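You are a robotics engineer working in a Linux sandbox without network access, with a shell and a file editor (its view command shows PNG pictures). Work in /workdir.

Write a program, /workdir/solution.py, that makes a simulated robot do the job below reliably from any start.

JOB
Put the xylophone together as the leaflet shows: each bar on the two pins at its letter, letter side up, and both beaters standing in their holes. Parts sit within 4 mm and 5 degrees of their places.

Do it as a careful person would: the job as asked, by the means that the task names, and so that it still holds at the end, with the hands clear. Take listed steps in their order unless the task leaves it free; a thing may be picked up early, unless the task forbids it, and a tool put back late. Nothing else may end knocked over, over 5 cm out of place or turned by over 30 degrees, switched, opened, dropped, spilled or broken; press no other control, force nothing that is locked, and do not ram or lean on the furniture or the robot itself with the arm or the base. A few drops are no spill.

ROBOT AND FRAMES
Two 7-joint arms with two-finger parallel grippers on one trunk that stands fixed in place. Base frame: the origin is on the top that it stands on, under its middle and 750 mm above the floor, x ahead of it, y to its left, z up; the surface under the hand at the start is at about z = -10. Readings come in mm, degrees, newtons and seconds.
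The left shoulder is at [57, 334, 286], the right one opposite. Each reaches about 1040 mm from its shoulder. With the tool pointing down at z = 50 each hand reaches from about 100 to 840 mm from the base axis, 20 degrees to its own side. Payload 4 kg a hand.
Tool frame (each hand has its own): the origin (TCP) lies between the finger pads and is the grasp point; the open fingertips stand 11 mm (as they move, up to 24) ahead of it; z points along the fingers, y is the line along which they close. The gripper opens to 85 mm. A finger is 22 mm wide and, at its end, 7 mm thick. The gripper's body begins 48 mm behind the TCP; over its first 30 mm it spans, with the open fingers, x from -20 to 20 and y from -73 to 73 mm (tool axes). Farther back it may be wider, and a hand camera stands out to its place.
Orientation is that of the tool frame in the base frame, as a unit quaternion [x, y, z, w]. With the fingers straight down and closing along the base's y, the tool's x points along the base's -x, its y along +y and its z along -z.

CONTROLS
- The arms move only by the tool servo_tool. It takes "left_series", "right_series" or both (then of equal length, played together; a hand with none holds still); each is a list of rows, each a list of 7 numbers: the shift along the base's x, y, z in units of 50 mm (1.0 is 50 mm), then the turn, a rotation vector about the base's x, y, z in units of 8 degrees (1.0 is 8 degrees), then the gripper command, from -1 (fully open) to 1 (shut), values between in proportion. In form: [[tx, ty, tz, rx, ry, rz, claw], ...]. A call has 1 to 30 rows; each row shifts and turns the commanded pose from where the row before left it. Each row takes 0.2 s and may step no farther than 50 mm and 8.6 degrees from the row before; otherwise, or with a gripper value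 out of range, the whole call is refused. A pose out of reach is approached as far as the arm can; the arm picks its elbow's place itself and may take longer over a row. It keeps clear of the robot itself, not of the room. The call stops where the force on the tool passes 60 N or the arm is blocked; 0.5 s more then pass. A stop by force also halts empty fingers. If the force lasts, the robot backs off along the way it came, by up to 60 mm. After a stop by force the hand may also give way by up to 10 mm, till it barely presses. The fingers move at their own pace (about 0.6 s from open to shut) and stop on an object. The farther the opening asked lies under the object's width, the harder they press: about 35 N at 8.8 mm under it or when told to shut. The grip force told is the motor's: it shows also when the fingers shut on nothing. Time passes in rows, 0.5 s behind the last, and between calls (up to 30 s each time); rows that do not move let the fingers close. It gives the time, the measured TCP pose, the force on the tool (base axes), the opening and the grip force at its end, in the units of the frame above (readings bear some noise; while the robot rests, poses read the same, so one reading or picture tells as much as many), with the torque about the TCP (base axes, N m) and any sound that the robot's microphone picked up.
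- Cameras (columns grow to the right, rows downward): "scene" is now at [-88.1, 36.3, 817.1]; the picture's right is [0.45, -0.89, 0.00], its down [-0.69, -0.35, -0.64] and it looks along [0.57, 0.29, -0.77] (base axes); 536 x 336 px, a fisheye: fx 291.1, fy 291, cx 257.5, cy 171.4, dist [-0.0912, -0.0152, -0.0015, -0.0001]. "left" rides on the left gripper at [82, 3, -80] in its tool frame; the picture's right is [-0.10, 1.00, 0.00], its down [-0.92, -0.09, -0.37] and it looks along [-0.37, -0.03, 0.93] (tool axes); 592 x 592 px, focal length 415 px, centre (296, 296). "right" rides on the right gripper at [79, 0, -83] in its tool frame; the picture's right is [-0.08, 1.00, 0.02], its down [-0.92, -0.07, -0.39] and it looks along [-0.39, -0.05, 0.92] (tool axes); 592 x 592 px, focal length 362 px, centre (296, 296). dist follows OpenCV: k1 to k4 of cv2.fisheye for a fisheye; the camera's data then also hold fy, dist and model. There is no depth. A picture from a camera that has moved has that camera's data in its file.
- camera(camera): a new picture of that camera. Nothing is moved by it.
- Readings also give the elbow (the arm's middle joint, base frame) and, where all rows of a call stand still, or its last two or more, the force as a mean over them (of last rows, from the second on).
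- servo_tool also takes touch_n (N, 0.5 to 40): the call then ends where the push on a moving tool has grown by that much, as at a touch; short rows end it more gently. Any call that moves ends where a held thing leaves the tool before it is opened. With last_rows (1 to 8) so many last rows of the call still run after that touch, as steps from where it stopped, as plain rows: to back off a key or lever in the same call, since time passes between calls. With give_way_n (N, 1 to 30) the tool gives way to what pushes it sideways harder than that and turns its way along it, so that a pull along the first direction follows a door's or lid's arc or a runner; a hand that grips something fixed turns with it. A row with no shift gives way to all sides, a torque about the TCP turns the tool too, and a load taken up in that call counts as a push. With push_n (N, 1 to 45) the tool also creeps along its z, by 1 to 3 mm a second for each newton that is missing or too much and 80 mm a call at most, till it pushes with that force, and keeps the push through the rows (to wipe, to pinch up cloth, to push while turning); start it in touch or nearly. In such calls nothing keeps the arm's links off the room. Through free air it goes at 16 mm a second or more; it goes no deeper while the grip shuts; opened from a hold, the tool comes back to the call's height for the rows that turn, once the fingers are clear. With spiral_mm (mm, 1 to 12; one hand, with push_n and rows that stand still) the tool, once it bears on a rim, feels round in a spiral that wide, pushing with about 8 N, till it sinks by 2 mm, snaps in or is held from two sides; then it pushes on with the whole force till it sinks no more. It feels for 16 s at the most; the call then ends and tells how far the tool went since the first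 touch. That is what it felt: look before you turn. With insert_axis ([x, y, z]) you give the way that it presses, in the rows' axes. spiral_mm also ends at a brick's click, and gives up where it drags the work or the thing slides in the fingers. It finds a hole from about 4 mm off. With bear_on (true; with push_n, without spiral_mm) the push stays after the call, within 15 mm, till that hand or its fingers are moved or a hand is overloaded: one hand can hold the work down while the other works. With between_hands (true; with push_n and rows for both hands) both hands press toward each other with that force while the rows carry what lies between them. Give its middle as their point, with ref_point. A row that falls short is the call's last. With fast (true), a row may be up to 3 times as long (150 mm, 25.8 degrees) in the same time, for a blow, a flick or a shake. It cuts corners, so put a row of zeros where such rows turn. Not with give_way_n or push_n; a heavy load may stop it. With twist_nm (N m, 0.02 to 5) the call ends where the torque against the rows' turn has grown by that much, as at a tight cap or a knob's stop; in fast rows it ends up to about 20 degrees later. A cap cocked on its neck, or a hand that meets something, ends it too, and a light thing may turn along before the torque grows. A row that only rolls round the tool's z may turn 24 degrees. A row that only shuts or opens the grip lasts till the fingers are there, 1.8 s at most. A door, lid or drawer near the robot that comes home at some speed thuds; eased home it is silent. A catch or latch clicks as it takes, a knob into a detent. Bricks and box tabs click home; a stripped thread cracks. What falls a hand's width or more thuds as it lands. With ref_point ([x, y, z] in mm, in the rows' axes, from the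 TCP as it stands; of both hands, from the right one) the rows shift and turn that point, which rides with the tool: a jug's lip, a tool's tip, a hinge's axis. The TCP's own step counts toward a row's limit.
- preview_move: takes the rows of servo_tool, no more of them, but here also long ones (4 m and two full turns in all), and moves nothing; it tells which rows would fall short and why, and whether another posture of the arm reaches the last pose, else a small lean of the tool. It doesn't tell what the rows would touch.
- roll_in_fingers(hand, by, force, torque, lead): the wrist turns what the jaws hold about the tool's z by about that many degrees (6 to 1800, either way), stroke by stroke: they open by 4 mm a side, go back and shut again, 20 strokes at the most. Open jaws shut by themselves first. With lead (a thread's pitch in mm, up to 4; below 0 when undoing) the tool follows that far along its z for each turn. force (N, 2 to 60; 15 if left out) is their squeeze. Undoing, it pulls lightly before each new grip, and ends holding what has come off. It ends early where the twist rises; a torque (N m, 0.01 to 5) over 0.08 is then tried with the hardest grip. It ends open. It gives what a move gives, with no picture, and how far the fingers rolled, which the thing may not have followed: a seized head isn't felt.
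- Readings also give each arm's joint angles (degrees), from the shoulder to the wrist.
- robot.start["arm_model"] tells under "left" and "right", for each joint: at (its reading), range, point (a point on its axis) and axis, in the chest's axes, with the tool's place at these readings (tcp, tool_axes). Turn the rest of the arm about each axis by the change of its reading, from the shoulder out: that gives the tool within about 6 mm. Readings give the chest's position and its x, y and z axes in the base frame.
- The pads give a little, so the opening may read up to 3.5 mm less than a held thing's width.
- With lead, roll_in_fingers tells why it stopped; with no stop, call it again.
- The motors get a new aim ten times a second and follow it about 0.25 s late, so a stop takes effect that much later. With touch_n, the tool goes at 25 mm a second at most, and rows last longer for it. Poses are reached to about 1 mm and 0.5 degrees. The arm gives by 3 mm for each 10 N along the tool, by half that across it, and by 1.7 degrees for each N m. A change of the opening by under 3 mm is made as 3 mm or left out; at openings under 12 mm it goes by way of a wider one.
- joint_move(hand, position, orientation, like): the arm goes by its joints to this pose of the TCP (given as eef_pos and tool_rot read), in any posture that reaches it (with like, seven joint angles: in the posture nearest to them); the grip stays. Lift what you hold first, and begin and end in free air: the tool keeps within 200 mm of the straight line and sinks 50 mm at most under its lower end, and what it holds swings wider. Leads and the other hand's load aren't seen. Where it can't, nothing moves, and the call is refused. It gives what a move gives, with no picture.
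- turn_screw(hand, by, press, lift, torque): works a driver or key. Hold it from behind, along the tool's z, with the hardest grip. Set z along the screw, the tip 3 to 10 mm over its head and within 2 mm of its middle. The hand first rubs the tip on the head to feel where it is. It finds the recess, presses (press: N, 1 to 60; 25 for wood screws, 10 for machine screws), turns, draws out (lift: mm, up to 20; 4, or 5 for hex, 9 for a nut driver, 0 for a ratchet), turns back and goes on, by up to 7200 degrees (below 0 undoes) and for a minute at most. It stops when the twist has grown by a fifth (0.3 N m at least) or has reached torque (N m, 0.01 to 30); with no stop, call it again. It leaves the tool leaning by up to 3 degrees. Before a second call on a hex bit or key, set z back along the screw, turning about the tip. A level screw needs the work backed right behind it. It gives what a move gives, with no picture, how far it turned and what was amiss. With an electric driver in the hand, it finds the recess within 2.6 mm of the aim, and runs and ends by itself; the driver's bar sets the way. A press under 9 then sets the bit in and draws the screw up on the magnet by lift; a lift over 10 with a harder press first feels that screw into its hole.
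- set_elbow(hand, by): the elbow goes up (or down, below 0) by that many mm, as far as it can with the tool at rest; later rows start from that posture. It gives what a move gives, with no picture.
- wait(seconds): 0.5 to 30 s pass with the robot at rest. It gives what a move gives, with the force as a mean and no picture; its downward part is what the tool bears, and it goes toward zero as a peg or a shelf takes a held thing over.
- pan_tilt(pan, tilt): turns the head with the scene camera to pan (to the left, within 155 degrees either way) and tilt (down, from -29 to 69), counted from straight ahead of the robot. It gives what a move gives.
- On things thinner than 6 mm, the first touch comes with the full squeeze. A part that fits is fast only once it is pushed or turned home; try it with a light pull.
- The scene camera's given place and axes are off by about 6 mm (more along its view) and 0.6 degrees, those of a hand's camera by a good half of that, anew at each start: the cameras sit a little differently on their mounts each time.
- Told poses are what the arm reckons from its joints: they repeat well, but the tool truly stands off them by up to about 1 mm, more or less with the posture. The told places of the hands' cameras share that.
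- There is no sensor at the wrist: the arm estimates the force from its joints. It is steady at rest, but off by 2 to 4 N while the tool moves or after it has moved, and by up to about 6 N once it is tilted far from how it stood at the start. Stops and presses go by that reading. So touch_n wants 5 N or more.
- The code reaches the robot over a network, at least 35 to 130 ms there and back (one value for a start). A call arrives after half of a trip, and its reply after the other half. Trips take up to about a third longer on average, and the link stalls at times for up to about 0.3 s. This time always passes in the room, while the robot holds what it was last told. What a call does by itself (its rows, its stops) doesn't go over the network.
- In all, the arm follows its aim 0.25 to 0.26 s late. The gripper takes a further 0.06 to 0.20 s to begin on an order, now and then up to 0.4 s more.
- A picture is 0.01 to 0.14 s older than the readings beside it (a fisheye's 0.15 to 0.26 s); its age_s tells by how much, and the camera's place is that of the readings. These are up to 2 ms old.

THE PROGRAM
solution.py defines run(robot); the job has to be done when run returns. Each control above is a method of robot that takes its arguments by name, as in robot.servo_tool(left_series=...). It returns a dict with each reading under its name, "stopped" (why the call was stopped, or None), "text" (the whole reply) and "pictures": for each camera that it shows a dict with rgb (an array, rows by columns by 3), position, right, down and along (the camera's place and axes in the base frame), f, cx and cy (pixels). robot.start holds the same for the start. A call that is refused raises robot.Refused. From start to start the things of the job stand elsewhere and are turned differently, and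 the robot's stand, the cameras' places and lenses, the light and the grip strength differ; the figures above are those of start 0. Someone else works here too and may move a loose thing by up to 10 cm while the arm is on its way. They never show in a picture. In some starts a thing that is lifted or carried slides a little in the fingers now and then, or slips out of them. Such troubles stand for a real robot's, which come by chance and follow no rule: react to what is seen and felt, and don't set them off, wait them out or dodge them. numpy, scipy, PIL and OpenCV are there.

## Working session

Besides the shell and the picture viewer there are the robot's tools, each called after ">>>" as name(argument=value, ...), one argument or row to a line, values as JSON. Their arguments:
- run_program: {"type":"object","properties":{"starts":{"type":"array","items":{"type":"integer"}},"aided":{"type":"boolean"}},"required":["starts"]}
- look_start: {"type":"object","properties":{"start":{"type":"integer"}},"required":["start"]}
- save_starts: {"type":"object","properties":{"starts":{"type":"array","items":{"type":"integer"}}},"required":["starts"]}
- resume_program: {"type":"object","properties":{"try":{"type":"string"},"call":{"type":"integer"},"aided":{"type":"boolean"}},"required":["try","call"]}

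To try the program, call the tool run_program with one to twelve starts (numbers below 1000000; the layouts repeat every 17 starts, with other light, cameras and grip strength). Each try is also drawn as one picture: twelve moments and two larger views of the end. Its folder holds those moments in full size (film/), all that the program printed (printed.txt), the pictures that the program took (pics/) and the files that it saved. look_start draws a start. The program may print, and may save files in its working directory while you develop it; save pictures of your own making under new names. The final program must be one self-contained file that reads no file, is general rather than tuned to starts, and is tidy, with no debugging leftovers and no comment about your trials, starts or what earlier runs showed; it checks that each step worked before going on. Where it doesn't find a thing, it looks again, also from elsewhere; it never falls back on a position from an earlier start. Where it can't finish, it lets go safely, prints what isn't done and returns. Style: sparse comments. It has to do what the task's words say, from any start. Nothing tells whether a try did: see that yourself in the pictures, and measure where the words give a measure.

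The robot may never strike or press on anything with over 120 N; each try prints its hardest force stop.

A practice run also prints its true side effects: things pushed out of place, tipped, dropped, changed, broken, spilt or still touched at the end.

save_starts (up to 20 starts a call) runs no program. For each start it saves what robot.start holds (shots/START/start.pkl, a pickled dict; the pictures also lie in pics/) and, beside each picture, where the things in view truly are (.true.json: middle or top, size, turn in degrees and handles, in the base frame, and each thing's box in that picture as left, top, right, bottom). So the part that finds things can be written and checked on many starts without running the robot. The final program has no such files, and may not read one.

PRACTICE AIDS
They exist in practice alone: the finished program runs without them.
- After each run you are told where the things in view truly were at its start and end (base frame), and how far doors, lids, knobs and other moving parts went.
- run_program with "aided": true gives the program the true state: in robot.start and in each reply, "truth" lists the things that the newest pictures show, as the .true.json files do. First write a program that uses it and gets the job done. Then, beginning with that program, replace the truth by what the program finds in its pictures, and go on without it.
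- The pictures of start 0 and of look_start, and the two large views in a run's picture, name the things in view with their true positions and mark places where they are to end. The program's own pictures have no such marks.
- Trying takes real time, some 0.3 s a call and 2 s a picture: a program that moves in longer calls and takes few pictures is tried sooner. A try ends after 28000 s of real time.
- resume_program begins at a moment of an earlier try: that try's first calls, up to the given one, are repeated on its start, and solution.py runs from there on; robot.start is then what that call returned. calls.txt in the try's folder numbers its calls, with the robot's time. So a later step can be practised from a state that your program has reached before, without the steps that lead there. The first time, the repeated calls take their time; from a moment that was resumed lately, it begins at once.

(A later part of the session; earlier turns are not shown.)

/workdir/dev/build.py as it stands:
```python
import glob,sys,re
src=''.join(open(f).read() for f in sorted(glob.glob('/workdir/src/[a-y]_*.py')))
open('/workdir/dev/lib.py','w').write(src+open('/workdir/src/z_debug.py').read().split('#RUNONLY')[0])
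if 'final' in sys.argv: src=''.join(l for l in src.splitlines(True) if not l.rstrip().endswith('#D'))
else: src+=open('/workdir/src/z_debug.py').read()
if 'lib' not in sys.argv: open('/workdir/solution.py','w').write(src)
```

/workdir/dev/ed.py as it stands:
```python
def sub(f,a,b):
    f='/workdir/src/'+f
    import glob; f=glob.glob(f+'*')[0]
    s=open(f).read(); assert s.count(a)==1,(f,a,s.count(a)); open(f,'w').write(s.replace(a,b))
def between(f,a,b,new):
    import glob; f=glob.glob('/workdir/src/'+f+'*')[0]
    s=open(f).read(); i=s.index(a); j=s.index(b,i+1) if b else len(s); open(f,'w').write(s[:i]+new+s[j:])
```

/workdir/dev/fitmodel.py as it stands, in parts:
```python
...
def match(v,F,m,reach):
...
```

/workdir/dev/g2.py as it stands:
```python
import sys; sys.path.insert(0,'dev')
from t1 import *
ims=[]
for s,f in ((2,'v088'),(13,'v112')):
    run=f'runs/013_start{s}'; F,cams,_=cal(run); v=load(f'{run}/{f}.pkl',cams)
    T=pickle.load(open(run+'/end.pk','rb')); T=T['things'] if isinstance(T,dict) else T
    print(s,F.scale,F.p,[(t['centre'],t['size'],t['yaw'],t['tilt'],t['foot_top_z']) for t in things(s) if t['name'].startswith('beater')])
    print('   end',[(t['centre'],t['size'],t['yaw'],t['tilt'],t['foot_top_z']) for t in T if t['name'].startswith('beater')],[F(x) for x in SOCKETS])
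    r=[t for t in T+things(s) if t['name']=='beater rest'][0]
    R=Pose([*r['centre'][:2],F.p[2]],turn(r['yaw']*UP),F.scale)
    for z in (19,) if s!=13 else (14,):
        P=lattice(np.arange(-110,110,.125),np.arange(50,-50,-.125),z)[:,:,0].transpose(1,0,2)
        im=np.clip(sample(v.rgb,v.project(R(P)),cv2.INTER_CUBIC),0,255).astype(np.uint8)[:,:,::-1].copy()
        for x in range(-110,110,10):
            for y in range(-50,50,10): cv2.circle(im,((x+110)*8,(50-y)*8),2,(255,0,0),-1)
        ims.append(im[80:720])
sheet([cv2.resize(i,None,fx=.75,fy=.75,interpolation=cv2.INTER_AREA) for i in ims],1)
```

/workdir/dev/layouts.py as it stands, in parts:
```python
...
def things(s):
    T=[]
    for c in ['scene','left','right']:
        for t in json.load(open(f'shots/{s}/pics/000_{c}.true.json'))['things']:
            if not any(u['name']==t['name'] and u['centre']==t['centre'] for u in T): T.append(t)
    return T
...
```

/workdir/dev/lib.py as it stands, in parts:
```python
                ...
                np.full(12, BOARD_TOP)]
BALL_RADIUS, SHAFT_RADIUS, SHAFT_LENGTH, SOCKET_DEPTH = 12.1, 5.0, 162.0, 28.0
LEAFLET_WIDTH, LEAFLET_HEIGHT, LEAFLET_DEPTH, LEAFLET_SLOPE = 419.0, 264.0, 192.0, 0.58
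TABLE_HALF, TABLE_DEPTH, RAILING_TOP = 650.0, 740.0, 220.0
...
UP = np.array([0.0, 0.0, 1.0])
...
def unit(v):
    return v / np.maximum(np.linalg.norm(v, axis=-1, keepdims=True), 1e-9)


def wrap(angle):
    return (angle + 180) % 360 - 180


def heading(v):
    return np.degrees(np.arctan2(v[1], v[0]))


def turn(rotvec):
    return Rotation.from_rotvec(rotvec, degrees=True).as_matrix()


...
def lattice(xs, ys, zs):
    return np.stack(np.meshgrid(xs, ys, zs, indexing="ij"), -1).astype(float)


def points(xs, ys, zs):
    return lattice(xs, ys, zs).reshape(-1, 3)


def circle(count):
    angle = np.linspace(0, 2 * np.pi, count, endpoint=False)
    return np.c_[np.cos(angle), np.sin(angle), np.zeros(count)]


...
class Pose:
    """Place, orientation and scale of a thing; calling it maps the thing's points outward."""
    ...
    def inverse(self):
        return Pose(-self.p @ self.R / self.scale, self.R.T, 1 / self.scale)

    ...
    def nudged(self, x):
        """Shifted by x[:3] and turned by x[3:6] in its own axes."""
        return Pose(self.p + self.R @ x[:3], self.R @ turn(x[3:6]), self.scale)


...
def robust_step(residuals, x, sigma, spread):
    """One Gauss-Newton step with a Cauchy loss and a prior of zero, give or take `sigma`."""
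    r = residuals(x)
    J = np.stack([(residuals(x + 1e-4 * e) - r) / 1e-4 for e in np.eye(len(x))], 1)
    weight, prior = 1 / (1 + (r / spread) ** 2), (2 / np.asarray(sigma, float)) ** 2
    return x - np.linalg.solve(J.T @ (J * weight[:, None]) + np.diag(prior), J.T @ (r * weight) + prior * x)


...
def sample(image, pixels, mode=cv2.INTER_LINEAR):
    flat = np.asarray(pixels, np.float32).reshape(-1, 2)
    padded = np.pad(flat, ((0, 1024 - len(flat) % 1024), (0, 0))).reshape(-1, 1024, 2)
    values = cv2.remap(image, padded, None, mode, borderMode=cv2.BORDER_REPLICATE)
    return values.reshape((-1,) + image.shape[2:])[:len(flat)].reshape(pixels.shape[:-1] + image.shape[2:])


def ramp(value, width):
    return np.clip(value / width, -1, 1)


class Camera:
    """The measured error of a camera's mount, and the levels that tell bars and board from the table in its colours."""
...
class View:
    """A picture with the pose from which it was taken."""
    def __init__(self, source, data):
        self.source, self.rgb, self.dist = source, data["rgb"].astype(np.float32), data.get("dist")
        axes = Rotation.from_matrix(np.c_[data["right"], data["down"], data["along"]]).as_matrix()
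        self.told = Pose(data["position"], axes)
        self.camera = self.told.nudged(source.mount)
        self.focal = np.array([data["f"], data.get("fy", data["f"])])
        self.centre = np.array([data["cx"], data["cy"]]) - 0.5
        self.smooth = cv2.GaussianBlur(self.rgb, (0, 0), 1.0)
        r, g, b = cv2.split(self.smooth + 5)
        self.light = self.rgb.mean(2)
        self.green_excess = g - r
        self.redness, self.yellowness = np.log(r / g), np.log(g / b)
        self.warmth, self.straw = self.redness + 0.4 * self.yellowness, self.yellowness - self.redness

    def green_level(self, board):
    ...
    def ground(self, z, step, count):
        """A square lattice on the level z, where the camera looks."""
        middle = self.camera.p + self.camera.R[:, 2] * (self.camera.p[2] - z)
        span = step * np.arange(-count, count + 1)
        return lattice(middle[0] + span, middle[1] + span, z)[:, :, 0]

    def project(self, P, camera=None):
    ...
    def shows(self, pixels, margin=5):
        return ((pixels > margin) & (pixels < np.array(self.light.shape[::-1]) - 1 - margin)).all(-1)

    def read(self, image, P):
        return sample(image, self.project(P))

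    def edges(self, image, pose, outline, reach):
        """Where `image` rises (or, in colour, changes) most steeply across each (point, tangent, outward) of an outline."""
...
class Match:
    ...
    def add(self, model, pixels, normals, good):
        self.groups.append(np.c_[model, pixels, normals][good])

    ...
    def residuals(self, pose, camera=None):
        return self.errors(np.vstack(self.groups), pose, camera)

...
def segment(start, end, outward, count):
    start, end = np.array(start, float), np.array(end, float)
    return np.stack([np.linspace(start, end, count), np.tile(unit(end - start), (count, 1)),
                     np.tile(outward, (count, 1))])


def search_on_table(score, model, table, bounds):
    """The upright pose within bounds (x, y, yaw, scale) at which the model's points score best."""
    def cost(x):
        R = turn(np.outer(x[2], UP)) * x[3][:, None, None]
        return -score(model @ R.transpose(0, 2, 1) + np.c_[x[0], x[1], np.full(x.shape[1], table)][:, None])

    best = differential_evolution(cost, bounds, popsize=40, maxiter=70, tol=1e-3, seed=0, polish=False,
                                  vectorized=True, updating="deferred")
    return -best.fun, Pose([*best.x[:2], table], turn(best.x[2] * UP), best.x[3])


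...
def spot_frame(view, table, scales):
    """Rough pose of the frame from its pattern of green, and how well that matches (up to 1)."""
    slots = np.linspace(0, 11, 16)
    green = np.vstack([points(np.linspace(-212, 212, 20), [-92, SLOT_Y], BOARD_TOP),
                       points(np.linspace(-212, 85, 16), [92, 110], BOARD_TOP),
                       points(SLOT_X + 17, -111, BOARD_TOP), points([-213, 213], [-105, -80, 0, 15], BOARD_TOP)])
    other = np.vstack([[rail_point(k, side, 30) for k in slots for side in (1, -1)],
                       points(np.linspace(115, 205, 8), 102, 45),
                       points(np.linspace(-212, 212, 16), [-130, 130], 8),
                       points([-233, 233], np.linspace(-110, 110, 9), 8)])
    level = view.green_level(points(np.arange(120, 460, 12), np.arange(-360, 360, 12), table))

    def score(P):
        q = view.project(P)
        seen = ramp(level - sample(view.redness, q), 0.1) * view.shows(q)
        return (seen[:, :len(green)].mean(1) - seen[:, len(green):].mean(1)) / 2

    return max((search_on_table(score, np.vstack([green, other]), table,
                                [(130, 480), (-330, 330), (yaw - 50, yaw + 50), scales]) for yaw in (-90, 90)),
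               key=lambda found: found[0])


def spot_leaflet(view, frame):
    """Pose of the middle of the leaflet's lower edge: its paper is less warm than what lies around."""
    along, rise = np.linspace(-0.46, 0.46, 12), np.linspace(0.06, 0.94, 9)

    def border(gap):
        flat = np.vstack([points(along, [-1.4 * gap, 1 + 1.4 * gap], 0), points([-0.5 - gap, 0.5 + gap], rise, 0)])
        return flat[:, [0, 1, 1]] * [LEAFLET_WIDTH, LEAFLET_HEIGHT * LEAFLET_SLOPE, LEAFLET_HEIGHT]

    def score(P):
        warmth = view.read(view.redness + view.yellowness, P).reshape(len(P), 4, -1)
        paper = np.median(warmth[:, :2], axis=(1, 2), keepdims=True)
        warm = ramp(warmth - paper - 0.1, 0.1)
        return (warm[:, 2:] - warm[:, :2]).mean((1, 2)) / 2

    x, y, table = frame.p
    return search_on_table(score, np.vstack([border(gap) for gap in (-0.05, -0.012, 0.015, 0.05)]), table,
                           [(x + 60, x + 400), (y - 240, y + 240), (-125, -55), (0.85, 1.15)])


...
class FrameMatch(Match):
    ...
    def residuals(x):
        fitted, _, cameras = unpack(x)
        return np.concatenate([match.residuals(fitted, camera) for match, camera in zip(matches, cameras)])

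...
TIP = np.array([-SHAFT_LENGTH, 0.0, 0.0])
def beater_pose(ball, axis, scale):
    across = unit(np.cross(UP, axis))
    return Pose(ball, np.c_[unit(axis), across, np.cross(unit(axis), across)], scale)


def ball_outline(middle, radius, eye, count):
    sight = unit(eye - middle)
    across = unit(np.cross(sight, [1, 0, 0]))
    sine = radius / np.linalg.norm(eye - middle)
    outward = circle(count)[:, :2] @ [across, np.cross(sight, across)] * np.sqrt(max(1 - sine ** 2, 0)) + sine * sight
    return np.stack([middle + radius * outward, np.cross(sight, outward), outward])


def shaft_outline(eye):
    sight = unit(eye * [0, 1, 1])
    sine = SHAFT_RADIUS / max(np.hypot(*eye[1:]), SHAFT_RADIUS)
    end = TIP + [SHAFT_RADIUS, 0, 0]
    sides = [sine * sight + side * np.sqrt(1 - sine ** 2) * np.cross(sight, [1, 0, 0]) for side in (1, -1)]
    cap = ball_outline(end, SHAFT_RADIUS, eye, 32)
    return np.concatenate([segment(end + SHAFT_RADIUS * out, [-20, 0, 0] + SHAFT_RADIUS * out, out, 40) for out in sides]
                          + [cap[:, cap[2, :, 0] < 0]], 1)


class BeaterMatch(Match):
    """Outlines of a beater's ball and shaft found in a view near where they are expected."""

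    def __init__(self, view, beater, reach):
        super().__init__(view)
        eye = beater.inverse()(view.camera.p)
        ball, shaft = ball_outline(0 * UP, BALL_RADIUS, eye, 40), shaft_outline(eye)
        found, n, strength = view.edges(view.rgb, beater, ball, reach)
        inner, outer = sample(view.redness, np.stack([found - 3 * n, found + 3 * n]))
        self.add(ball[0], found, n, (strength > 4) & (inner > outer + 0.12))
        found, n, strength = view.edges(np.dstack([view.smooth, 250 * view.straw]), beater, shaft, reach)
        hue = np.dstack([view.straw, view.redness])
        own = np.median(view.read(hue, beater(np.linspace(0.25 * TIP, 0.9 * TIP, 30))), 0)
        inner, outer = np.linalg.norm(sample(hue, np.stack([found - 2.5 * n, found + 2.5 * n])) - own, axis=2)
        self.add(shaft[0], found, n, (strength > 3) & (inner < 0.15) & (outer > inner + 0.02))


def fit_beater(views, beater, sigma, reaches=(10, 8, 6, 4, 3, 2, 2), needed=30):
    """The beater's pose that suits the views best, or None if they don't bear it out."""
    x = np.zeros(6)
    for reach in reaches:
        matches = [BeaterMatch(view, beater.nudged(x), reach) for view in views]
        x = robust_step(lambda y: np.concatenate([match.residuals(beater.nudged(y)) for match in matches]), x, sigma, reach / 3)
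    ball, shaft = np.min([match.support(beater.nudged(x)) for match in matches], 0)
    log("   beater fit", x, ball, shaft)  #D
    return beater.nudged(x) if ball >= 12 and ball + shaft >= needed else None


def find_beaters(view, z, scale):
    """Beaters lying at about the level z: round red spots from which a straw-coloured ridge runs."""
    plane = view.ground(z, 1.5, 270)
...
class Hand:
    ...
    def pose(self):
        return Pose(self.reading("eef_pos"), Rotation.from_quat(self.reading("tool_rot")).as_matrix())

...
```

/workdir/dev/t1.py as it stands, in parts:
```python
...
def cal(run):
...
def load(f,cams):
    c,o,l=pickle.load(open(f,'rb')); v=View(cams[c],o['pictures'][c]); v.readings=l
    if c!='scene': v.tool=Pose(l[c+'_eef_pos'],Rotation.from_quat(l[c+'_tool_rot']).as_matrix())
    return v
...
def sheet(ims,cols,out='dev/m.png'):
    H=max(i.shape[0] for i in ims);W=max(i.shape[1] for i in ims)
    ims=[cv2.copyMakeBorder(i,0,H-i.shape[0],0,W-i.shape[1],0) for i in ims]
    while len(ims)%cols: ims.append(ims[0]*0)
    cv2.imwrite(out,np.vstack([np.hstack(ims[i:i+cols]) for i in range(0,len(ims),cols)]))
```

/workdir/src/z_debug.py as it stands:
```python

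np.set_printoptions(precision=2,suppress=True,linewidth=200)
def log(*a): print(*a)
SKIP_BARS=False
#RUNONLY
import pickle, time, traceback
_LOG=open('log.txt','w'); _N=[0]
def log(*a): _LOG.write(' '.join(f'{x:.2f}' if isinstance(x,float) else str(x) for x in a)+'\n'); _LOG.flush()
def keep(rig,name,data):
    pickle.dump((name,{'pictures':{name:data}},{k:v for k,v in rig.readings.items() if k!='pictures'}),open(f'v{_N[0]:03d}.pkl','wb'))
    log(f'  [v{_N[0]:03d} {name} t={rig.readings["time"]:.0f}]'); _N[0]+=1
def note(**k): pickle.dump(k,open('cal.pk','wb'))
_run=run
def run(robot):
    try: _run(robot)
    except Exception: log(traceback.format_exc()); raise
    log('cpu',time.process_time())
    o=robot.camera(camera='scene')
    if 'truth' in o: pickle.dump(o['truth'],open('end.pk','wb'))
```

```bash
cd /workdir && python3 - <<'E'
import sys; sys.path.insert(0,'dev')
from t1 import *
for s in range(17):
    for q in (s,s+17,s+34):
        if q<40:
            T=[t for t in things(q) if t['name'].startswith('beater')]
            if len(T)>=3 or q+17>=40: print(q,[(t['name'][-4:],[int(x) for x in t['centre']],int(t['yaw']),t['tilt']) for t in T]); break
E
sed -i "s/((2,'v088'),(13,'v112'))/((10,'v094'),(13,'v112'))/; s/in T+things(s) if/in things(s)+T if/" dev/g2.py && python3 dev/g2.py
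```

```text
0 [('ater', [433, -164, 9], -7, 90), ('ater', [477, -174, 9], -7, 90), ('rest', [455, -169, 1], -97, 0)]
35 [('ater', [346, -346, 6], -19, 87), ('ater', [393, -352, 14], 16, 93)]
19 [('ater', [428, -358, 11], -2, 90), ('ater', [476, -365, 11], -2, 90), ('rest', [452, -361, 2], -92, 0)]
37 [('ater', [515, -448, 10], -4, 90), ('ater', [561, -455, 0], -20, 87)]
4 [('ater', [486, -539, 4], 17, 87), ('ater', [524, -517, 14], 33, 90), ('rest', [520, -497, 5], -57, 0)]
22 [('ater', [423, -504, 18], 18, 90), ('ater', [470, -492, 8], -159, 87), ('rest', [426, -513, 10], -80, 0)]
23 [('ater', [405, -480, 18], -20, 90), ('ater', [447, -500, 18], 160, 90)]
7 [('ater', [429, -266, 18], 114, 95), ('ater', [462, -295, 8], -53, 87), ('rest', [408, -312, 10], -119, 0)]
25 [('ater', [411, -313, 18], 23, 90), ('ater', [454, -300, 18], 23, 90), ('rest', [432, -306, 10], -67, 0)]
26 [('ater', [435, -465, 9], 4, 90), ('ater', [477, -466, 9], 4, 90), ('rest', [456, -465, 2], -86, 0)]
27 [('ater', [435, -193, 10], -12, 90), ('ater', [477, -206, 10], 168, 90)]
11 [('ater', [446, -475, 5], -74, 83), ('ater', [475, -507, 3], 177, 84), ('rest', [453, -498, 0], -113, 0)]
12 [('ater', [386, -499, 6], 155, 93), ('ater', [429, -508, 9], -6, 90), ('rest', [416, -502, 1], -106, 0)]
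30 [('ater', [426, -504, 0], -155, 87), ('ater', [475, -501, 11], 9, 90)]
31 [('ater', [429, -386, 13], -9, 90), ('ater', [473, -398, 13], -9, 90), ('rest', [451, -392, 4], -99, 0)]
15 [('ater', [380, -314, 18], 2, 90), ('ater', [425, -317, 18], 2, 90), ('rest', [403, -315, 10], -88, 0)]
33 [('ater', [374, -238, 16], -12, 90), ('ater', [416, -251, 16], 168, 90)]
10 0.9614243948315027 [296.71 142.25  -9.37] [([435.0, -193.0, 10.0], [24.0, 24.0, 166.0], -12.0, 90, [-4.0, 23.0]), ([477.0, -206.0, 10.0], [24.0, 24.0, 166.0], 168.0, 90, [-4.0, 23.0])]
   end [([445.0, 0.0, 0.0], [24.0, 24.0, 166.0], 175.0, 87, [-20.0, 20.0]), ([476.0, -204.0, 10.0], [24.0, 24.0, 166.0], -12.0, 90, [-7.0, 27.0])] [array([404.01,  24.69,  41.01]), array([408.16, -32.85,  41.01])]Traceback (most recent call last):
  File "/workdir/dev/g2.py", line 9, in <module>
    r=[t for t in things(s)+T if t['name']=='beater rest'][0]
      ~~~~~~~~~~~~~~~~~~~~~~~~~~~~~~~~~~~~~~~~~~~~~~~~~~~~^^^
IndexError: list index out of range
```

```bash
cd /workdir && grep -n -A4 "^BEATER" runs/013_start0/log.txt | grep "\[v" ; grep -n -A4 "^BEATER" runs/013_start11/log.txt | grep "\[v"; cat > dev/g2.py <<'E'
import sys; sys.path.insert(0,'dev')
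from t1 import *
ims=[]
for s,f,c,yaw,z in ((2,'v088',[452,-361],-92,19),(0,sys.argv[1],[455,-169],-97,14)):
    run=f'runs/013_start{s}'; F,cams,_=cal(run); v=load(f'{run}/{f}.pkl',cams)
    R=Pose([*c,F.p[2]],turn(yaw*UP),F.scale)
    P=lattice(np.arange(-110,110,1/6),np.arange(50,-50,-1/6),z)[:,:,0].transpose(1,0,2)
    im=np.clip(sample(v.rgb,v.project(R(P)),cv2.INTER_CUBIC),0,255).astype(np.uint8)[:,:,::-1].copy()
    for x in range(-110,110,10):
        for y in range(-50,50,10): cv2.circle(im,((x+110)*6,(50-y)*6),2 if x and y else 3,(255,0,0),-1)
    ims.append(im[30:570]); print(R.inverse()(v.camera.p))
sheet(ims,1)
E
python3 dev/g2.py $(grep -A4 "^BEATER 2" runs/013_start0/log.txt | grep -o "v[0-9][0-9][0-9]" | head -1)
```

```text
306-  [v087 right t=472]
307-  [v088 right t=475]
355-  [v098 right t=520]
356-  [v099 right t=522]
275-  [v075 right t=360]
313-  [v083 right t=400]
315-  [v084 right t=404]
[ 85.93 -51.04 218.69]
[ 80.73  79.84 239.12]
```

View /workdir/dev/m.png

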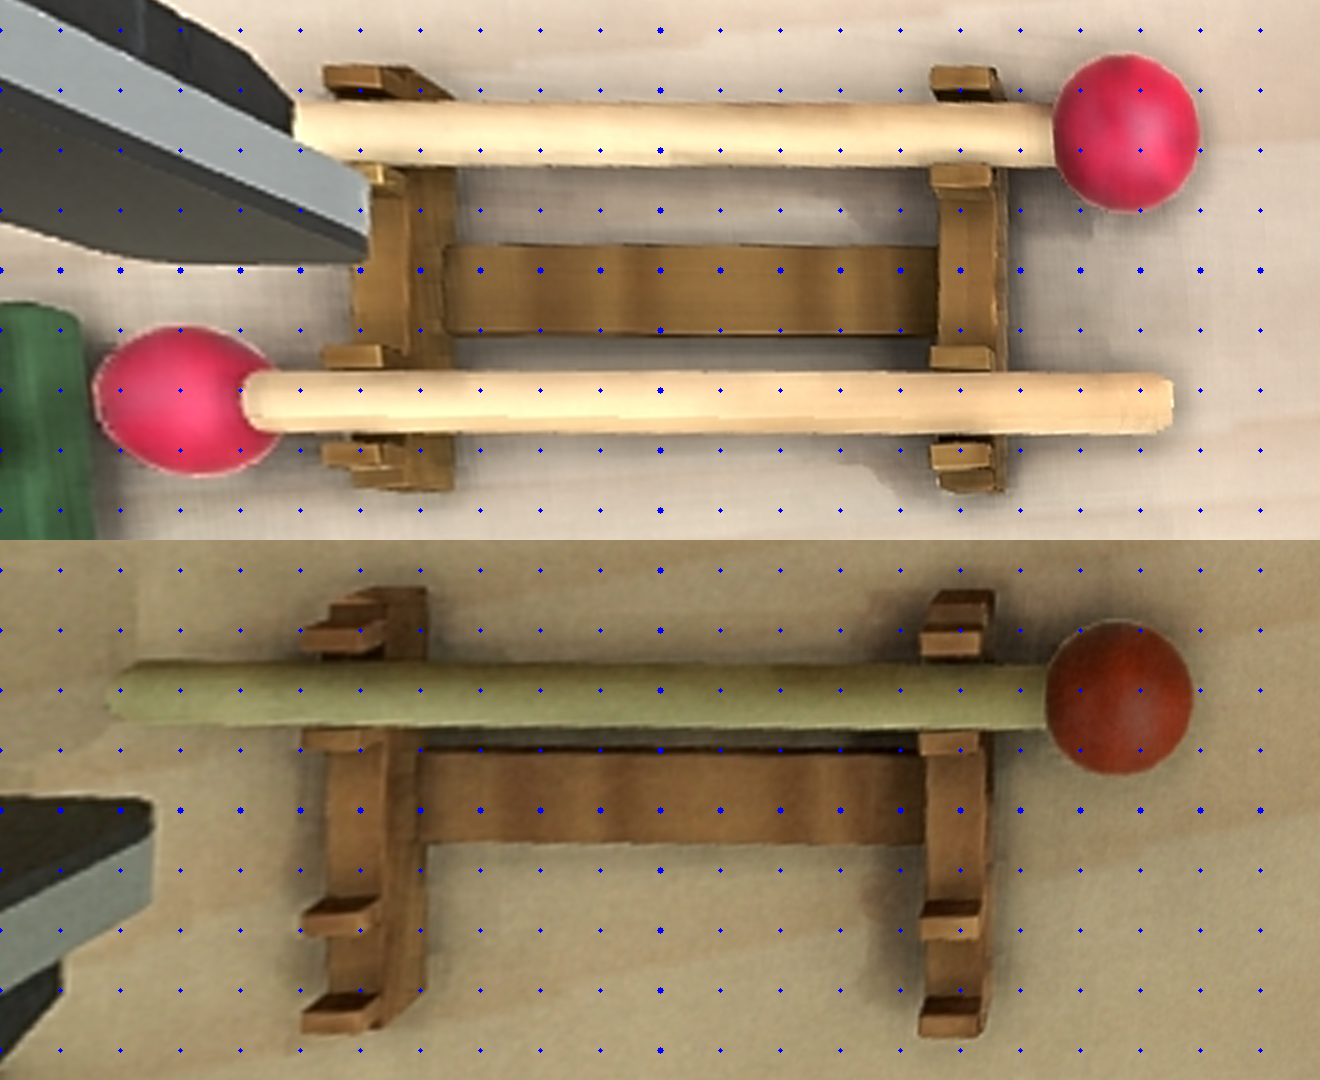

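```bash
cd /workdir && python3 - <<'E'
import sys; sys.path.insert(0,'dev')
from ed import *
sub('a_',"BALL_RADIUS, SHAFT_RADIUS, SHAFT_LENGTH, SOCKET_DEPTH = 12.1, 5.0, 162.0, 28.0\n",
"""BALL_RADIUS, SHAFT_RADIUS, SHAFT_LENGTH, SOCKET_RADIUS, SOCKET_DEPTH = 12.1, 5.0, 162.0, 5.7, 30.0
REST_BOXES = (([-55, -36, 0], [-45, 36, 21]), ([45, -36, 0], [55, 36, 21]), ([-50, -8, 0], [50, 8, 4]))
""")
between('e_',"def shaft_outline",None,'''def shaft_outline(eye):
    sight = unit(eye * [0, 1, 1])
    sine = SHAFT_RADIUS / max(np.hypot(*eye[1:]), SHAFT_RADIUS)
    sides = [sine * sight + side * np.sqrt(1 - sine ** 2) * np.cross(sight, [1, 0, 0]) for side in (1, -1)]
    return np.concatenate([segment(0.97 * TIP + SHAFT_RADIUS * out, 0.12 * TIP + SHAFT_RADIUS * out, out, 40) for out in sides], 1)


def tip_outline(eye):
    """The end of the shaft is bevelled; of the bevel's two rims, the one that stands out farther is seen."""
    _, tangent, outward = ball_outline(TIP, 0, eye, 48)
    radial = unit(outward * [0, 1, 1])
    end, shoulder_rim = TIP + 3.5 * radial, TIP + [2.5, 0, 0] + SHAFT_RADIUS * radial
    P = np.where(((end - shoulder_rim) * outward).sum(1, keepdims=True) > 0, end, shoulder_rim)
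    return np.stack([P, tangent, outward])[:, outward[:, 0] < 0.6 * outward[:, 0].min()]


class BeaterMatch(Match):
    """Outlines of a beater's ball, shaft and tip found in a view near where they are expected."""

    def __init__(self, view, beater, reach):
        super().__init__(view)
        eye = beater.inverse()(view.camera.p)
        ball = ball_outline(0 * UP, BALL_RADIUS, eye, 40)
        found, n, strength = view.edges(view.rgb, beater, ball, reach)
        inner, outer = sample(view.redness, np.stack([found - 3 * n, found + 3 * n]))
        self.add(ball[0], found, n, (strength > 4) & (inner > outer + 0.12))
        own = np.median(view.read(view.tones, beater(np.linspace(0.2 * TIP, 0.95 * TIP, 30))), 0)
        for outline in (shaft_outline(eye), tip_outline(eye)):
            found, n, strength = view.edges(view.tones, beater, outline, reach)
            unlike = np.abs(sample(view.tones, found - 2.5 * n) - own)
            self.add(outline[0], found, n, (strength > 0.022) & (unlike < [0.8, 0.4, 0.4]).all(1))


def fit_beater(views, beater, sigma, reaches, needed):
    """The beater's pose that suits the views best; None unless each shows enough of its ball, shaft and tip."""
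    x = np.zeros(6)
    for reach in reaches:
        matches = [BeaterMatch(view, beater.nudged(x), reach) for view in views]
        x = robust_step(lambda y: np.concatenate([match.residuals(beater.nudged(y)) for match in matches]), x, sigma, reach / 3)
    support = np.min([match.support(beater.nudged(x)) for match in matches], 0)
    log("   beater fit", x, support)  #D
    return beater.nudged(x) if (support >= needed).all() else None


def find_balls(view, z):
    """Points on the level z where a round spot is much redder than its surroundings."""
    plane = view.ground(z, 1.5, 270)
    q = view.project(plane)
    redness = sample(view.redness, q)
    ring = cv2.circle(np.zeros((25, 25), np.float32), (12, 12), 12, 1)
    disc = cv2.getStructuringElement(cv2.MORPH_ELLIPSE, (9, 9))
    contrast = (cv2.erode(redness, disc) - cv2.filter2D(redness, -1, ring / ring.sum())) * view.shows(q, 10)
    for i, j in np.argwhere((contrast > 0.3) & (contrast == cv2.dilate(contrast, np.ones((21, 21))))):
        level = np.median(view.read(view.redness, plane[i, j] + 22 * circle(36))) + contrast[i, j] / 2
        ball = plane[i, j]
        for _ in range(3):
            ball = np.average(plane, (0, 1), np.dstack([(np.linalg.norm(plane - ball, axis=2) < 17) & (redness > level)] * 3) + 1e-12)
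        if (view.read(view.redness, ball + 20 * circle(36)) > level).mean() < 0.35:
            yield ball


def shaft_axes(view, ball, scale):
    """The likeliest directions of a shaft that ends in the ball: its tone changes across both its sides."""
    axes = circle(360)
    line = ball - axes[:, None] * np.linspace(22, 145, 31)[:, None] * scale
    strip = line[:, :, None] + np.cross(UP, axes)[:, None, None] * np.array([-8.5, -5, -1.5, 1.5, 5, 8.5])[:, None]
    steps = np.linalg.norm(np.median(np.diff(view.read(view.tones, strip), axis=2), axis=1), axis=2)
    score = np.minimum(steps[:, :2].sum(1), steps[:, 3:].sum(1))
    peaks = np.flatnonzero(score == np.max([np.roll(score, by) for by in range(-4, 5)], 0))
    return axes[peaks[np.argsort(-score[peaks])[:3]]]


def find_beaters(view, z, scale):
    """The beaters that lie at about the level z."""
    beaters = []
    for ball in find_balls(view, z):
        fits = (fit_beater([view], beater_pose(ball, axis, scale), [6, 6, 6, 0.01, 3, 4], (5, 4, 3, 2, 2), (22, 45, 0))
                for axis in shaft_axes(view, ball, scale))
        beaters += itertools.islice(filter(None, fits), 1)
    return beaters


def spot_rest(view, near, frame):
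    """Pose of the beaters' rest, which is browner than the table, or None if it isn't near that point."""
    own = np.vstack([points([-52, -48, 48, 52], np.linspace(-33, 33, 10), 12), points(np.linspace(-40, 40, 8), [-5, 5], 4)])
    around = np.vstack([points([-62, 62], np.linspace(-33, 33, 8), 7), points([-50, 50], [-42, 42], 7),
                        points([-37, 37], [-32, -24, -16, 16, 24, 32], 7), points([-24, -8, 8, 24], [-12, 12], 2)])
    brown = view.redness + view.yellowness
    plain = view.project(near + points(np.arange(-90, 91, 6), np.arange(-90, 91, 6), 0))
    light = sample(view.light, plain)
    level = np.median(sample(brown, plain[light >= np.median(light)])) + 0.27

    def score(P):
        q = view.project(P)
        seen = ramp(sample(brown, q) - level, 0.15) * view.shows(q)
        return (seen[:, :len(own)].mean(1) - seen[:, len(own):].mean(1)) / 2

    bounds = [(near[0] - 75, near[0] + 75), (near[1] - 75, near[1] + 75), (-180, 0), (frame.scale, frame.scale + 0.001)]
    likeness, rest = search_on_table(score, np.vstack([own, around]), frame.p[2], bounds)
    log("   rest", likeness, rest.p, heading(rest.R[:, 0]))  #D
    return rest if likeness > 0.5 else None


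''')
sub('b_',"""        self.warmth, self.straw = self.redness + 0.4 * self.yellowness, self.yellowness - self.redness
""","""        self.warmth = self.redness + 0.4 * self.yellowness
        self.tones = np.dstack([np.log(r + g + b), 2 * self.redness, 2 * self.yellowness])
""")
E
python3 dev/build.py lib; cat > dev/t7.py <<'E'
import sys; sys.path.insert(0,'dev')
from t1 import *
import json
def test(tag,v,z,sc,T):
    L=[]; lib.log=lambda *a:L.append(a)
    B=find_beaters(v,z+17*sc,sc); out=[]
    tb=[t for t in T if t['name']=='beater']
    for b in B:
        d=min(np.linalg.norm((b(TIP*.463)-t['centre'])[:2]) for t in tb); out.append(f'{d:.0f}'+('!!FALSE' if d>12 else ''))
    sup=' '.join('/'.join(map(str,a[2])) for a in L)
    r=''
    if B:
        R=spot_rest(v,np.mean([b(TIP/2) for b in B],0),Pose([0,0,z],np.eye(3),sc)); t=[t for t in T if t['name']=='beater rest']
        r=f'rest {L[-1][1]:.2f}'+(f' err {np.linalg.norm(L[-1][2][:2]-t[0]["centre"][:2]):.0f} {wrap(2*(L[-1][3]-t[0]["yaw"]))/2:.0f}' if t else '')
    if L: print(tag,len(B),out,r,'|',sup[:70])
def alltruth(s):
    T=things(s)
    for q in range(s%17,40,17):
        if not any(t['name']=='beater rest' for t in T): T=T+[t for t in things(q) if t['name']=='beater rest']
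    return T
if __name__=='__main__':
  if 'shots' in sys.argv:
    for s in range(40):
        st=pickle.load(open(f'shots/{s}/start.pkl','rb')); T=alltruth(s); f=[t for t in T if t['name']=='xylophone frame'][0]
        test(s,View(Camera('right'),st['pictures']['right']),f['foot_top_z'][0],f['size'][0]/444,T)
  else:
    for run in sorted(glob.glob('runs/013_*')+glob.glob('runs/012_start4')):
        s=int(run.split('start')[1]); F,cams,_=cal(run)
        for f in sorted(glob.glob(run+'/v*.pkl'))[2:14]:
            v=load(f,cams)
            if v.source.name!='scene' and abs(v.tool.p[2]-380)<3: test(f[9:],v,F.p[2],F.scale,alltruth(s))
E
time python3 dev/t7.py shots; time python3 dev/t7.py
```

```text
0 2 ['5', '3'] rest 0.83 err 5 -0 | 16/6/0 20/0/0 17/0/0 10/5/0 11/2/0 12/4/0 17/33/0 22/10/0 19/3/0 38/77
1 0 []  | 40/38/0 40/43/4 40/20/0 13/19/11 17/24/0 15/11/1 12/11/0 14/17/10 10/6
2 3 ['223!!FALSE', '3', '3'] rest 0.81 err 5 -0 | 18/37/6 23/24/0 16/0/0 19/2/3 19/38/7 20/8/0 23/46/6 40/78/15 33/79/15
3 3 ['6', '6', '498!!FALSE'] rest 0.31 | 17/30/7 16/26/0 17/8/0 39/77/15 35/70/8 16/24/1 17/25/0 17/15/2 22/13/
4 2 ['2', '3'] rest 0.69 err 3 0 | 18/5/0 14/5/0 15/10/0 40/80/15 37/80/15 22/3/0 28/19/0 22/5/0
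5 2 ['2', '1'] rest 0.82 err 2 1 | 37/74/15 37/80/15
6 0 []  | 21/0/0 21/29/6 20/0/0 16/24/0 15/19/1 15/10/0
7 2 ['1', '1'] rest 0.82 err 3 -0 | 39/80/15 37/80/15 21/0/0 22/1/0 20/9/0 18/15/8 19/26/14 20/19/0
8 0 []  | 40/20/0 40/4/0 40/3/0
9 0 []  | 11/52/4 9/31/14 10/22/0 10/46/14 9/35/12 9/17/0 10/42/10 13/15/0 12/31
10 1 ['6'] rest 0.53 | 17/38/5 21/27/0 18/25/0 35/62/0
11 2 ['7', '7'] rest 0.81 err 7 -0 | 15/0/0 14/1/0 14/25/0 16/5/0 16/26/0 11/26/8 39/19/0 40/78/4 36/80/15
12 0 []  | 39/16/0 39/32/0 40/17/0 22/21/14 24/18/14 22/7/0 20/23/7 17/31/7 18/5/
13 1 ['121!!FALSE'] rest 0.18 | 17/26/6 18/32/0 18/30/0 18/30/0 19/39/14 18/28/0 5/43/0 12/24/0 10/0/0
14 2 ['7', '6'] rest 0.81 err 8 -0 | 40/78/15 33/77/15
15 2 ['3', '3'] rest 0.74 err 3 1 | 35/79/14 40/78/14 22/0/0 19/0/0 20/0/0
16 2 ['3', '5'] rest 0.70 | 13/25/3 13/28/0 16/0/0 40/77/15 34/70/10 20/12/0 22/10/6 21/29/0 12/22
17 2 ['4', '7'] rest 0.79 err 6 -0 | 40/80/7 38/78/8
18 1 ['497!!FALSE'] rest 0.27 | 38/28/0 38/33/0 38/18/0 18/10/0 16/19/0 17/13/0 22/10/6 21/34/7 23/5/0
19 2 ['2', '2'] rest 0.73 err 1 3 | 37/78/14 36/76/15
20 2 ['3', '2'] rest 0.76 | 11/28/0 16/12/0 23/19/0 16/10/0 15/6/0 13/15/0 36/70/0 25/76/15 15/11/
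21 2 ['4', '4'] rest 0.40 err 6 -1 | 40/76/15 34/76/15
22 2 ['6', '7'] rest 0.81 err 7 1 | 37/80/15 40/78/11
23 0 []  | 16/0/0 15/0/0 14/3/0 11/15/0 12/22/6 16/25/0
24 3 ['288!!FALSE', '2', '2'] rest 0.39 err 117 42 | 23/60/0 18/48/8 17/1/0 16/21/0 14/12/0 12/13/0 14/34/0 13/42/0 11/2/0 
25 2 ['3', '3'] rest 0.80 err 2 -0 | 40/80/15 38/77/15 13/0/0 11/11/13 11/13/0
26 0 []  | 23/23/14 24/15/12 20/15/8
27 2 ['2', '3'] rest 0.76 | 14/50/12 15/12/7 11/21/0 19/55/12 17/28/2 19/17/0 40/78/0 22/0/0 23/67
28 2 ['5', '7'] rest 0.81 err 4 2 | 40/28/0 40/76/0 36/80/4
29 0 []  | 19/10/0 22/14/0 17/16/13 19/57/13 19/29/9 23/29/1
31 1 ['2'] rest 0.79 err 3 -0 | 38/66/0
32 1 ['5'] rest 0.61 err 4 1 | 40/71/0
33 1 ['3'] rest 0.63 | 16/30/11 11/17/0 13/0/0 40/68/0 21/13/0 24/18/14 21/16/0
34 2 ['3', '2'] rest 0.68 err 2 -1 | 17/0/0 16/0/0 14/0/0 14/5/0 14/8/0 15/10/0 20/11/0 21/0/0 22/5/0 13/9/
35 0 []  | 40/21/0 35/44/9 40/20/0 18/12/12 17/20/4 19/4/0
36 1 ['163!!FALSE'] rest 0.46 err 203 4 | 14/21/7 18/35/7 18/14/0 40/41/0 40/31/0 40/46/0 21/21/0 21/20/0 21/7/0
37 1 ['4'] rest 0.68 | 16/35/4 17/29/0 14/17/0 40/55/0 15/25/12 10/18/0 11/12/0 20/5/0 22/37/
38 2 ['4', '2'] rest 0.64 err 2 -2 | 38/77/15 36/73/15
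39 2 ['6', '6'] rest 0.91 err 8 1 | 40/73/15 35/80/15
start4/v002.pkl 0 []  | 17/50/11 19/11/0 20/21/0 19/21/0 16/32/5 22/16/0 22/14/0 22/20/0 26/25
start4/v003.pkl 1 ['633!!FALSE'] rest 0.40 err 597 -22 | 22/20/0 24/32/0 24/11/0 20/15/0 16/46/11 19/17/0 14/47/9 21/9/0 23/29/
start4/v008.pkl 1 ['0'] rest 0.70 err 1 0 | 20/23/0 20/42/11 21/16/0 22/23/0 25/10/0 25/18/0 39/73/14 40/36/14 40/
start4/v009.pkl 1 ['2'] rest 0.26 err 62 -21 | 17/20/0 20/39/11 21/20/0 21/31/0 25/4/0 23/13/0 21/17/13 21/21/0 22/22
start0/v002.pkl 0 []  | 19/38/3 22/11/3 20/27/10
start0/v003.pkl 1 ['469!!FALSE'] rest 0.50 err 477 -81 | 17/32/0 18/29/0 16/23/6 23/49/0
start0/v008.pkl 2 ['2', '1'] rest 0.79 err 1 0 | 8/6/0 12/1/0 9/0/0 35/70/10 40/75/15
start0/v009.pkl 2 ['1', '1'] rest 0.82 err 0 -2 | 27/44/12 28/44/12 19/25/0 20/44/13 22/15/9 21/28/0 35/78/15 40/74/15
start1/v002.pkl 2 ['791!!FALSE', '699!!FALSE'] rest 0.43 | 17/31/8 20/19/0 23/25/0 23/47/8 17/26/0 15/31/0 16/16/0 16/34/0 17/35/
start1/v003.pkl 0 []  | 17/34/4 17/19/0 19/20/0 21/47/12 22/26/0 23/20/13 18/26/0 17/28/0 18/1
start1/v008.pkl 1 ['2'] rest 0.96 | 23/6/0 20/21/0 23/12/8 21/2/0 19/24/0 19/24/6 23/22/0 21/15/0 21/15/0 
start1/v009.pkl 2 ['1', '2'] rest 0.87 | 19/16/0 21/24/0 19/23/7 20/30/0 22/23/0 19/27/0 18/29/0 18/13/0 18/22/
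start10/v003.pkl 0 []  | 8/17/0 6/8/0 11/23/4 23/43/0 21/11/7 22/13/0
start10/v008.pkl 2 ['2', '2'] rest 0.59 | 36/78/15 38/73/12
start10/v009.pkl 2 ['1', '1'] rest 0.65 | 20/49/0 20/32/0 22/11/0 18/35/0 19/33/0 19/19/0 37/80/15 40/74/15
start11/v002.pkl 2 ['678!!FALSE', '678!!FALSE'] rest 0.39 err 667 -76 | 19/22/0 21/18/13 18/51/9 25/6/0 22/9/0 23/43/6 20/30/5 19/12/0 20/18/0
start11/v003.pkl 0 []  | 24/26/0 22/18/0 24/39/12 18/41/0 20/19/15 17/23/11 21/29/0 19/18/9 19/
start11/v008.pkl 2 ['1', '2'] rest 0.83 err 1 1 | 19/29/0 18/18/0 22/0/0 21/28/0 23/23/0 22/10/0 20/13/0 17/11/0 17/17/0
start11/v009.pkl 2 ['1', '3'] rest 0.81 err 1 2 | 20/15/6 20/11/12 20/12/5 19/9/0 22/13/0 24/30/1 20/14/0 21/8/0 22/24/0
start13/v002.pkl 1 ['849!!FALSE'] rest 0.37 | 20/26/0 21/10/5 13/29/0 24/19/0 25/19/1 25/20/0 20/16/12 20/2/0 20/1/0
start13/v003.pkl 1 ['618!!FALSE'] rest 0.48 | 19/43/9 22/46/12 21/19/0 22/17/2 19/19/4 25/14/0 26/26/0 28/16/0 14/27
start13/v008.pkl 2 ['1', '1'] rest 0.73 | 24/3/0 26/10/0 22/7/0 20/12/0 20/16/0 23/3/0 17/17/0 16/18/0 17/9/0 22
start13/v009.pkl 2 ['1', '1'] rest 0.77 | 23/12/0 22/32/0 26/18/6 17/27/0 18/23/0 18/16/8 22/24/0 23/17/0 21/20/
start2/v002.pkl 0 []  | 18/22/0 19/42/15 21/20/0 20/23/4 20/23/15 20/34/0
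start2/v003.pkl 0 []  | 21/23/9 17/41/11 22/24/0 23/26/0 23/26/0 21/32/1
start2/v008.pkl 2 ['1', '1'] rest 0.81 err 1 1 | 22/12/5 19/54/6 15/20/0 10/15/7 10/26/12 12/15/0 37/80/15 39/75/15
start2/v009.pkl 2 ['0', '1'] rest 0.82 err 1 -2 | 21/43/11 22/20/0 21/11/0 20/26/0 18/12/0 22/13/4 18/18/8 21/9/2 22/29/
real	0m15.539s
user	0m14.864s
sys	0m0.856s

real	0m19.310s
user	0m18.754s
sys	0m0.737s
```

```bash
cd /workdir && python3 - <<'E'
import sys; sys.path.insert(0,'dev')
from ed import *
sub('e_','''    score = np.minimum(steps[:, :2].sum(1), steps[:, 3:].sum(1))
    peaks = np.flatnonzero(score == np.max([np.roll(score, by) for by in range(-4, 5)], 0))
''','''    score = np.minimum(steps[:, :2].sum(1), steps[:, 3:].sum(1))
    above = view.read(view.tones, line) - np.median(view.read(view.tones, ball + 7 * circle(12)), 0)
    pale = ((above[..., 0] > -0.1) & (above[..., 1] < -0.9)).mean(1) > 0.7
    peaks = np.flatnonzero(pale & (score == np.max([np.roll(score * pale, by) for by in range(-4, 5)], 0)))
''')
sub('e_',"directions of a shaft that","directions of a pale shaft that")
sub('e_',"(22, 45, 0)","(24, 52, 0)")
sub('e_',"brown = view.redness + view.yellowness","brown = view.tones @ np.float32([-0.5, 0.5, 0.5])")
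sub('e_',"+ 0.27\n","+ 0.42\n")
sub('e_',"which is browner than","which is darker and browner than")
sub('e_','''    bounds = [(near[0] - 75, near[0] + 75), (near[1] - 75, near[1] + 75), (-180, 0), (frame.scale, frame.scale + 0.001)]
    likeness, rest = search_on_table(score, np.vstack([own, around]), frame.p[2], bounds)
''','''    likeness, rest = search_on_table(score, np.vstack([own, around]), frame.p[2], near[:2, None] + [-75, 75],
                                     [(0, 60), (60, 120), (120, 180)], (frame.scale, frame.scale + 0.001))
''')
between('b_',"def search_on_table",None,'''def search_on_table(score, model, table, area, yaw_ranges, scales):
    """The best score of the model's points among upright poses within these bounds, and that pose."""
    def cost(x):
        R = turn(np.outer(x[2], UP)) * x[3][:, None, None]
        return -score(model @ R.transpose(0, 2, 1) + np.c_[x[0], x[1], np.full(x.shape[1], table)][:, None])

    best = min((differential_evolution(cost, [*area, yaws, scales], popsize=40, maxiter=70, tol=1e-3, seed=0, polish=False,
                                       vectorized=True, updating="deferred") for yaws in yaw_ranges), key=lambda found: found.fun)
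    return -best.fun, Pose([*best.x[:2], table], turn(best.x[2] * UP), best.x[3])


''')
sub('c_','''    return max((search_on_table(score, np.vstack([green, other]), table,
                                [(130, 480), (-330, 330), (yaw - 50, yaw + 50), scales]) for yaw in (-90, 90)),
               key=lambda found: found[0])
''','''    return search_on_table(score, np.vstack([green, other]), table, [(130, 480), (-330, 330)], [(-140, -40), (40, 140)], scales)
''')
sub('c_',"[(x + 60, x + 400), (y - 240, y + 240), (-125, -55), (0.85, 1.15)])","[(x + 60, x + 400), (y - 240, y + 240)], [(-125, -55)], (0.85, 1.15))")
E
python3 dev/build.py lib; sed -i "s/sup=' '.join('\/'.join(map(str,a\[2\])) for a in L)/sup=' '.join('\/'.join(map(str,a[2][:2])) for a in L if a[2][:2].sum()>62)/; s/if L: print/if sup: print/" dev/t7.py; (python3 dev/t7.py shots;  python3 dev/t7.py) | tr -d "[]',"
```

```text
0 2 5 3 rest 0.68 err 5 -1 | 38/77 36/78
1 0   | 40/38 40/43
2 2 3 3 rest 0.65 err 6 -0 | 40/78 33/79
3 3 6 6 498!!FALSE rest 0.33 | 39/77 35/70 28/52
4 2 2 3 rest 0.68 err 3 -0 | 40/80 37/80
5 2 2 1 rest 0.65 err 4 -0 | 37/74 37/80
7 2 1 1 rest 0.70 err 4 -0 | 39/80 37/80
9 0   | 18/48
10 1 6 rest 0.48 | 35/62
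11 2 7 7 rest 0.63 err 7 -3 | 40/78 36/80
12 0   | 39/32
13 1 157!!FALSE rest 0.25 | 27/44 40/53
14 2 7 6 rest 0.58 err 7 -1 | 40/78 33/77
15 2 3 3 rest 0.65 err 2 0 | 35/79 40/78
16 2 3 5 rest 0.61 | 40/77 34/70
17 2 4 7 rest 0.69 err 5 -0 | 40/80 38/78
18 0   | 38/28 38/33 23/56
19 2 2 2 rest 0.62 err 2 3 | 37/78 36/76
20 2 3 2 rest 0.58 | 36/70 25/76 18/49
21 2 4 4 rest 0.57 err 5 -0 | 40/76 34/76
22 2 6 7 rest 0.69 err 5 1 | 37/80 40/78
24 2 2 2 rest 0.65 err 4 -1 | 40/80 37/80
25 2 3 3 rest 0.65 err 2 -1 | 40/80 38/77
27 1 2 rest 0.60 | 40/78 23/67
28 2 5 7 rest 0.65 err 5 -1 | 40/28 40/76 36/80
29 0   | 19/57
31 1 2 rest 0.61 err 3 0 | 38/66
32 1 5 rest 0.63 err 5 1 | 40/71
33 1 3 rest 0.59 | 40/68
34 2 3 2 rest 0.62 err 2 -1 | 13/53 38/78 36/72
35 0   | 35/44
36 0   | 40/41 40/31 40/46
37 1 4 rest 0.54 | 40/55
38 2 4 2 rest 0.66 err 6 -0 | 38/77 36/73
39 2 6 6 rest 0.69 err 4 2 | 40/73 35/80
start4/v008.pkl 2 0 1 rest 0.79 err 2 -1 | 39/73 40/80
start4/v009.pkl 1 2 rest 0.30 err 62 -21 | 37/61
start0/v008.pkl 2 2 1 rest 0.62 err 3 0 | 35/70 40/75
start0/v009.pkl 2 1 1 rest 0.67 err 3 -0 | 35/78 40/74
start1/v008.pkl 1 2 rest 0.88 | 37/33 36/72
start1/v009.pkl 2 1 2 rest 0.85 | 37/75 35/75
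start10/v008.pkl 2 2 2 rest 0.66 | 36/78 38/73
start10/v009.pkl 2 1 1 rest 0.68 | 37/80 40/74
start11/v002.pkl 0   | 25/44
start11/v003.pkl 0   | 20/47
start11/v008.pkl 2 1 2 rest 0.63 err 3 -0 | 38/26 39/80 40/78
start11/v009.pkl 2 1 3 rest 0.63 err 3 -3 | 37/36 38/80 40/80
start13/v002.pkl 0   | 14/52
start13/v008.pkl 2 1 1 rest 0.53 | 38/58 40/74
start13/v009.pkl 2 1 1 rest 0.57 | 38/64 39/69
start2/v008.pkl 2 1 1 rest 0.70 err 2 0 | 37/80 39/75
start2/v009.pkl 2 0 1 rest 0.66 err 3 -0 | 37/80 40/80
```

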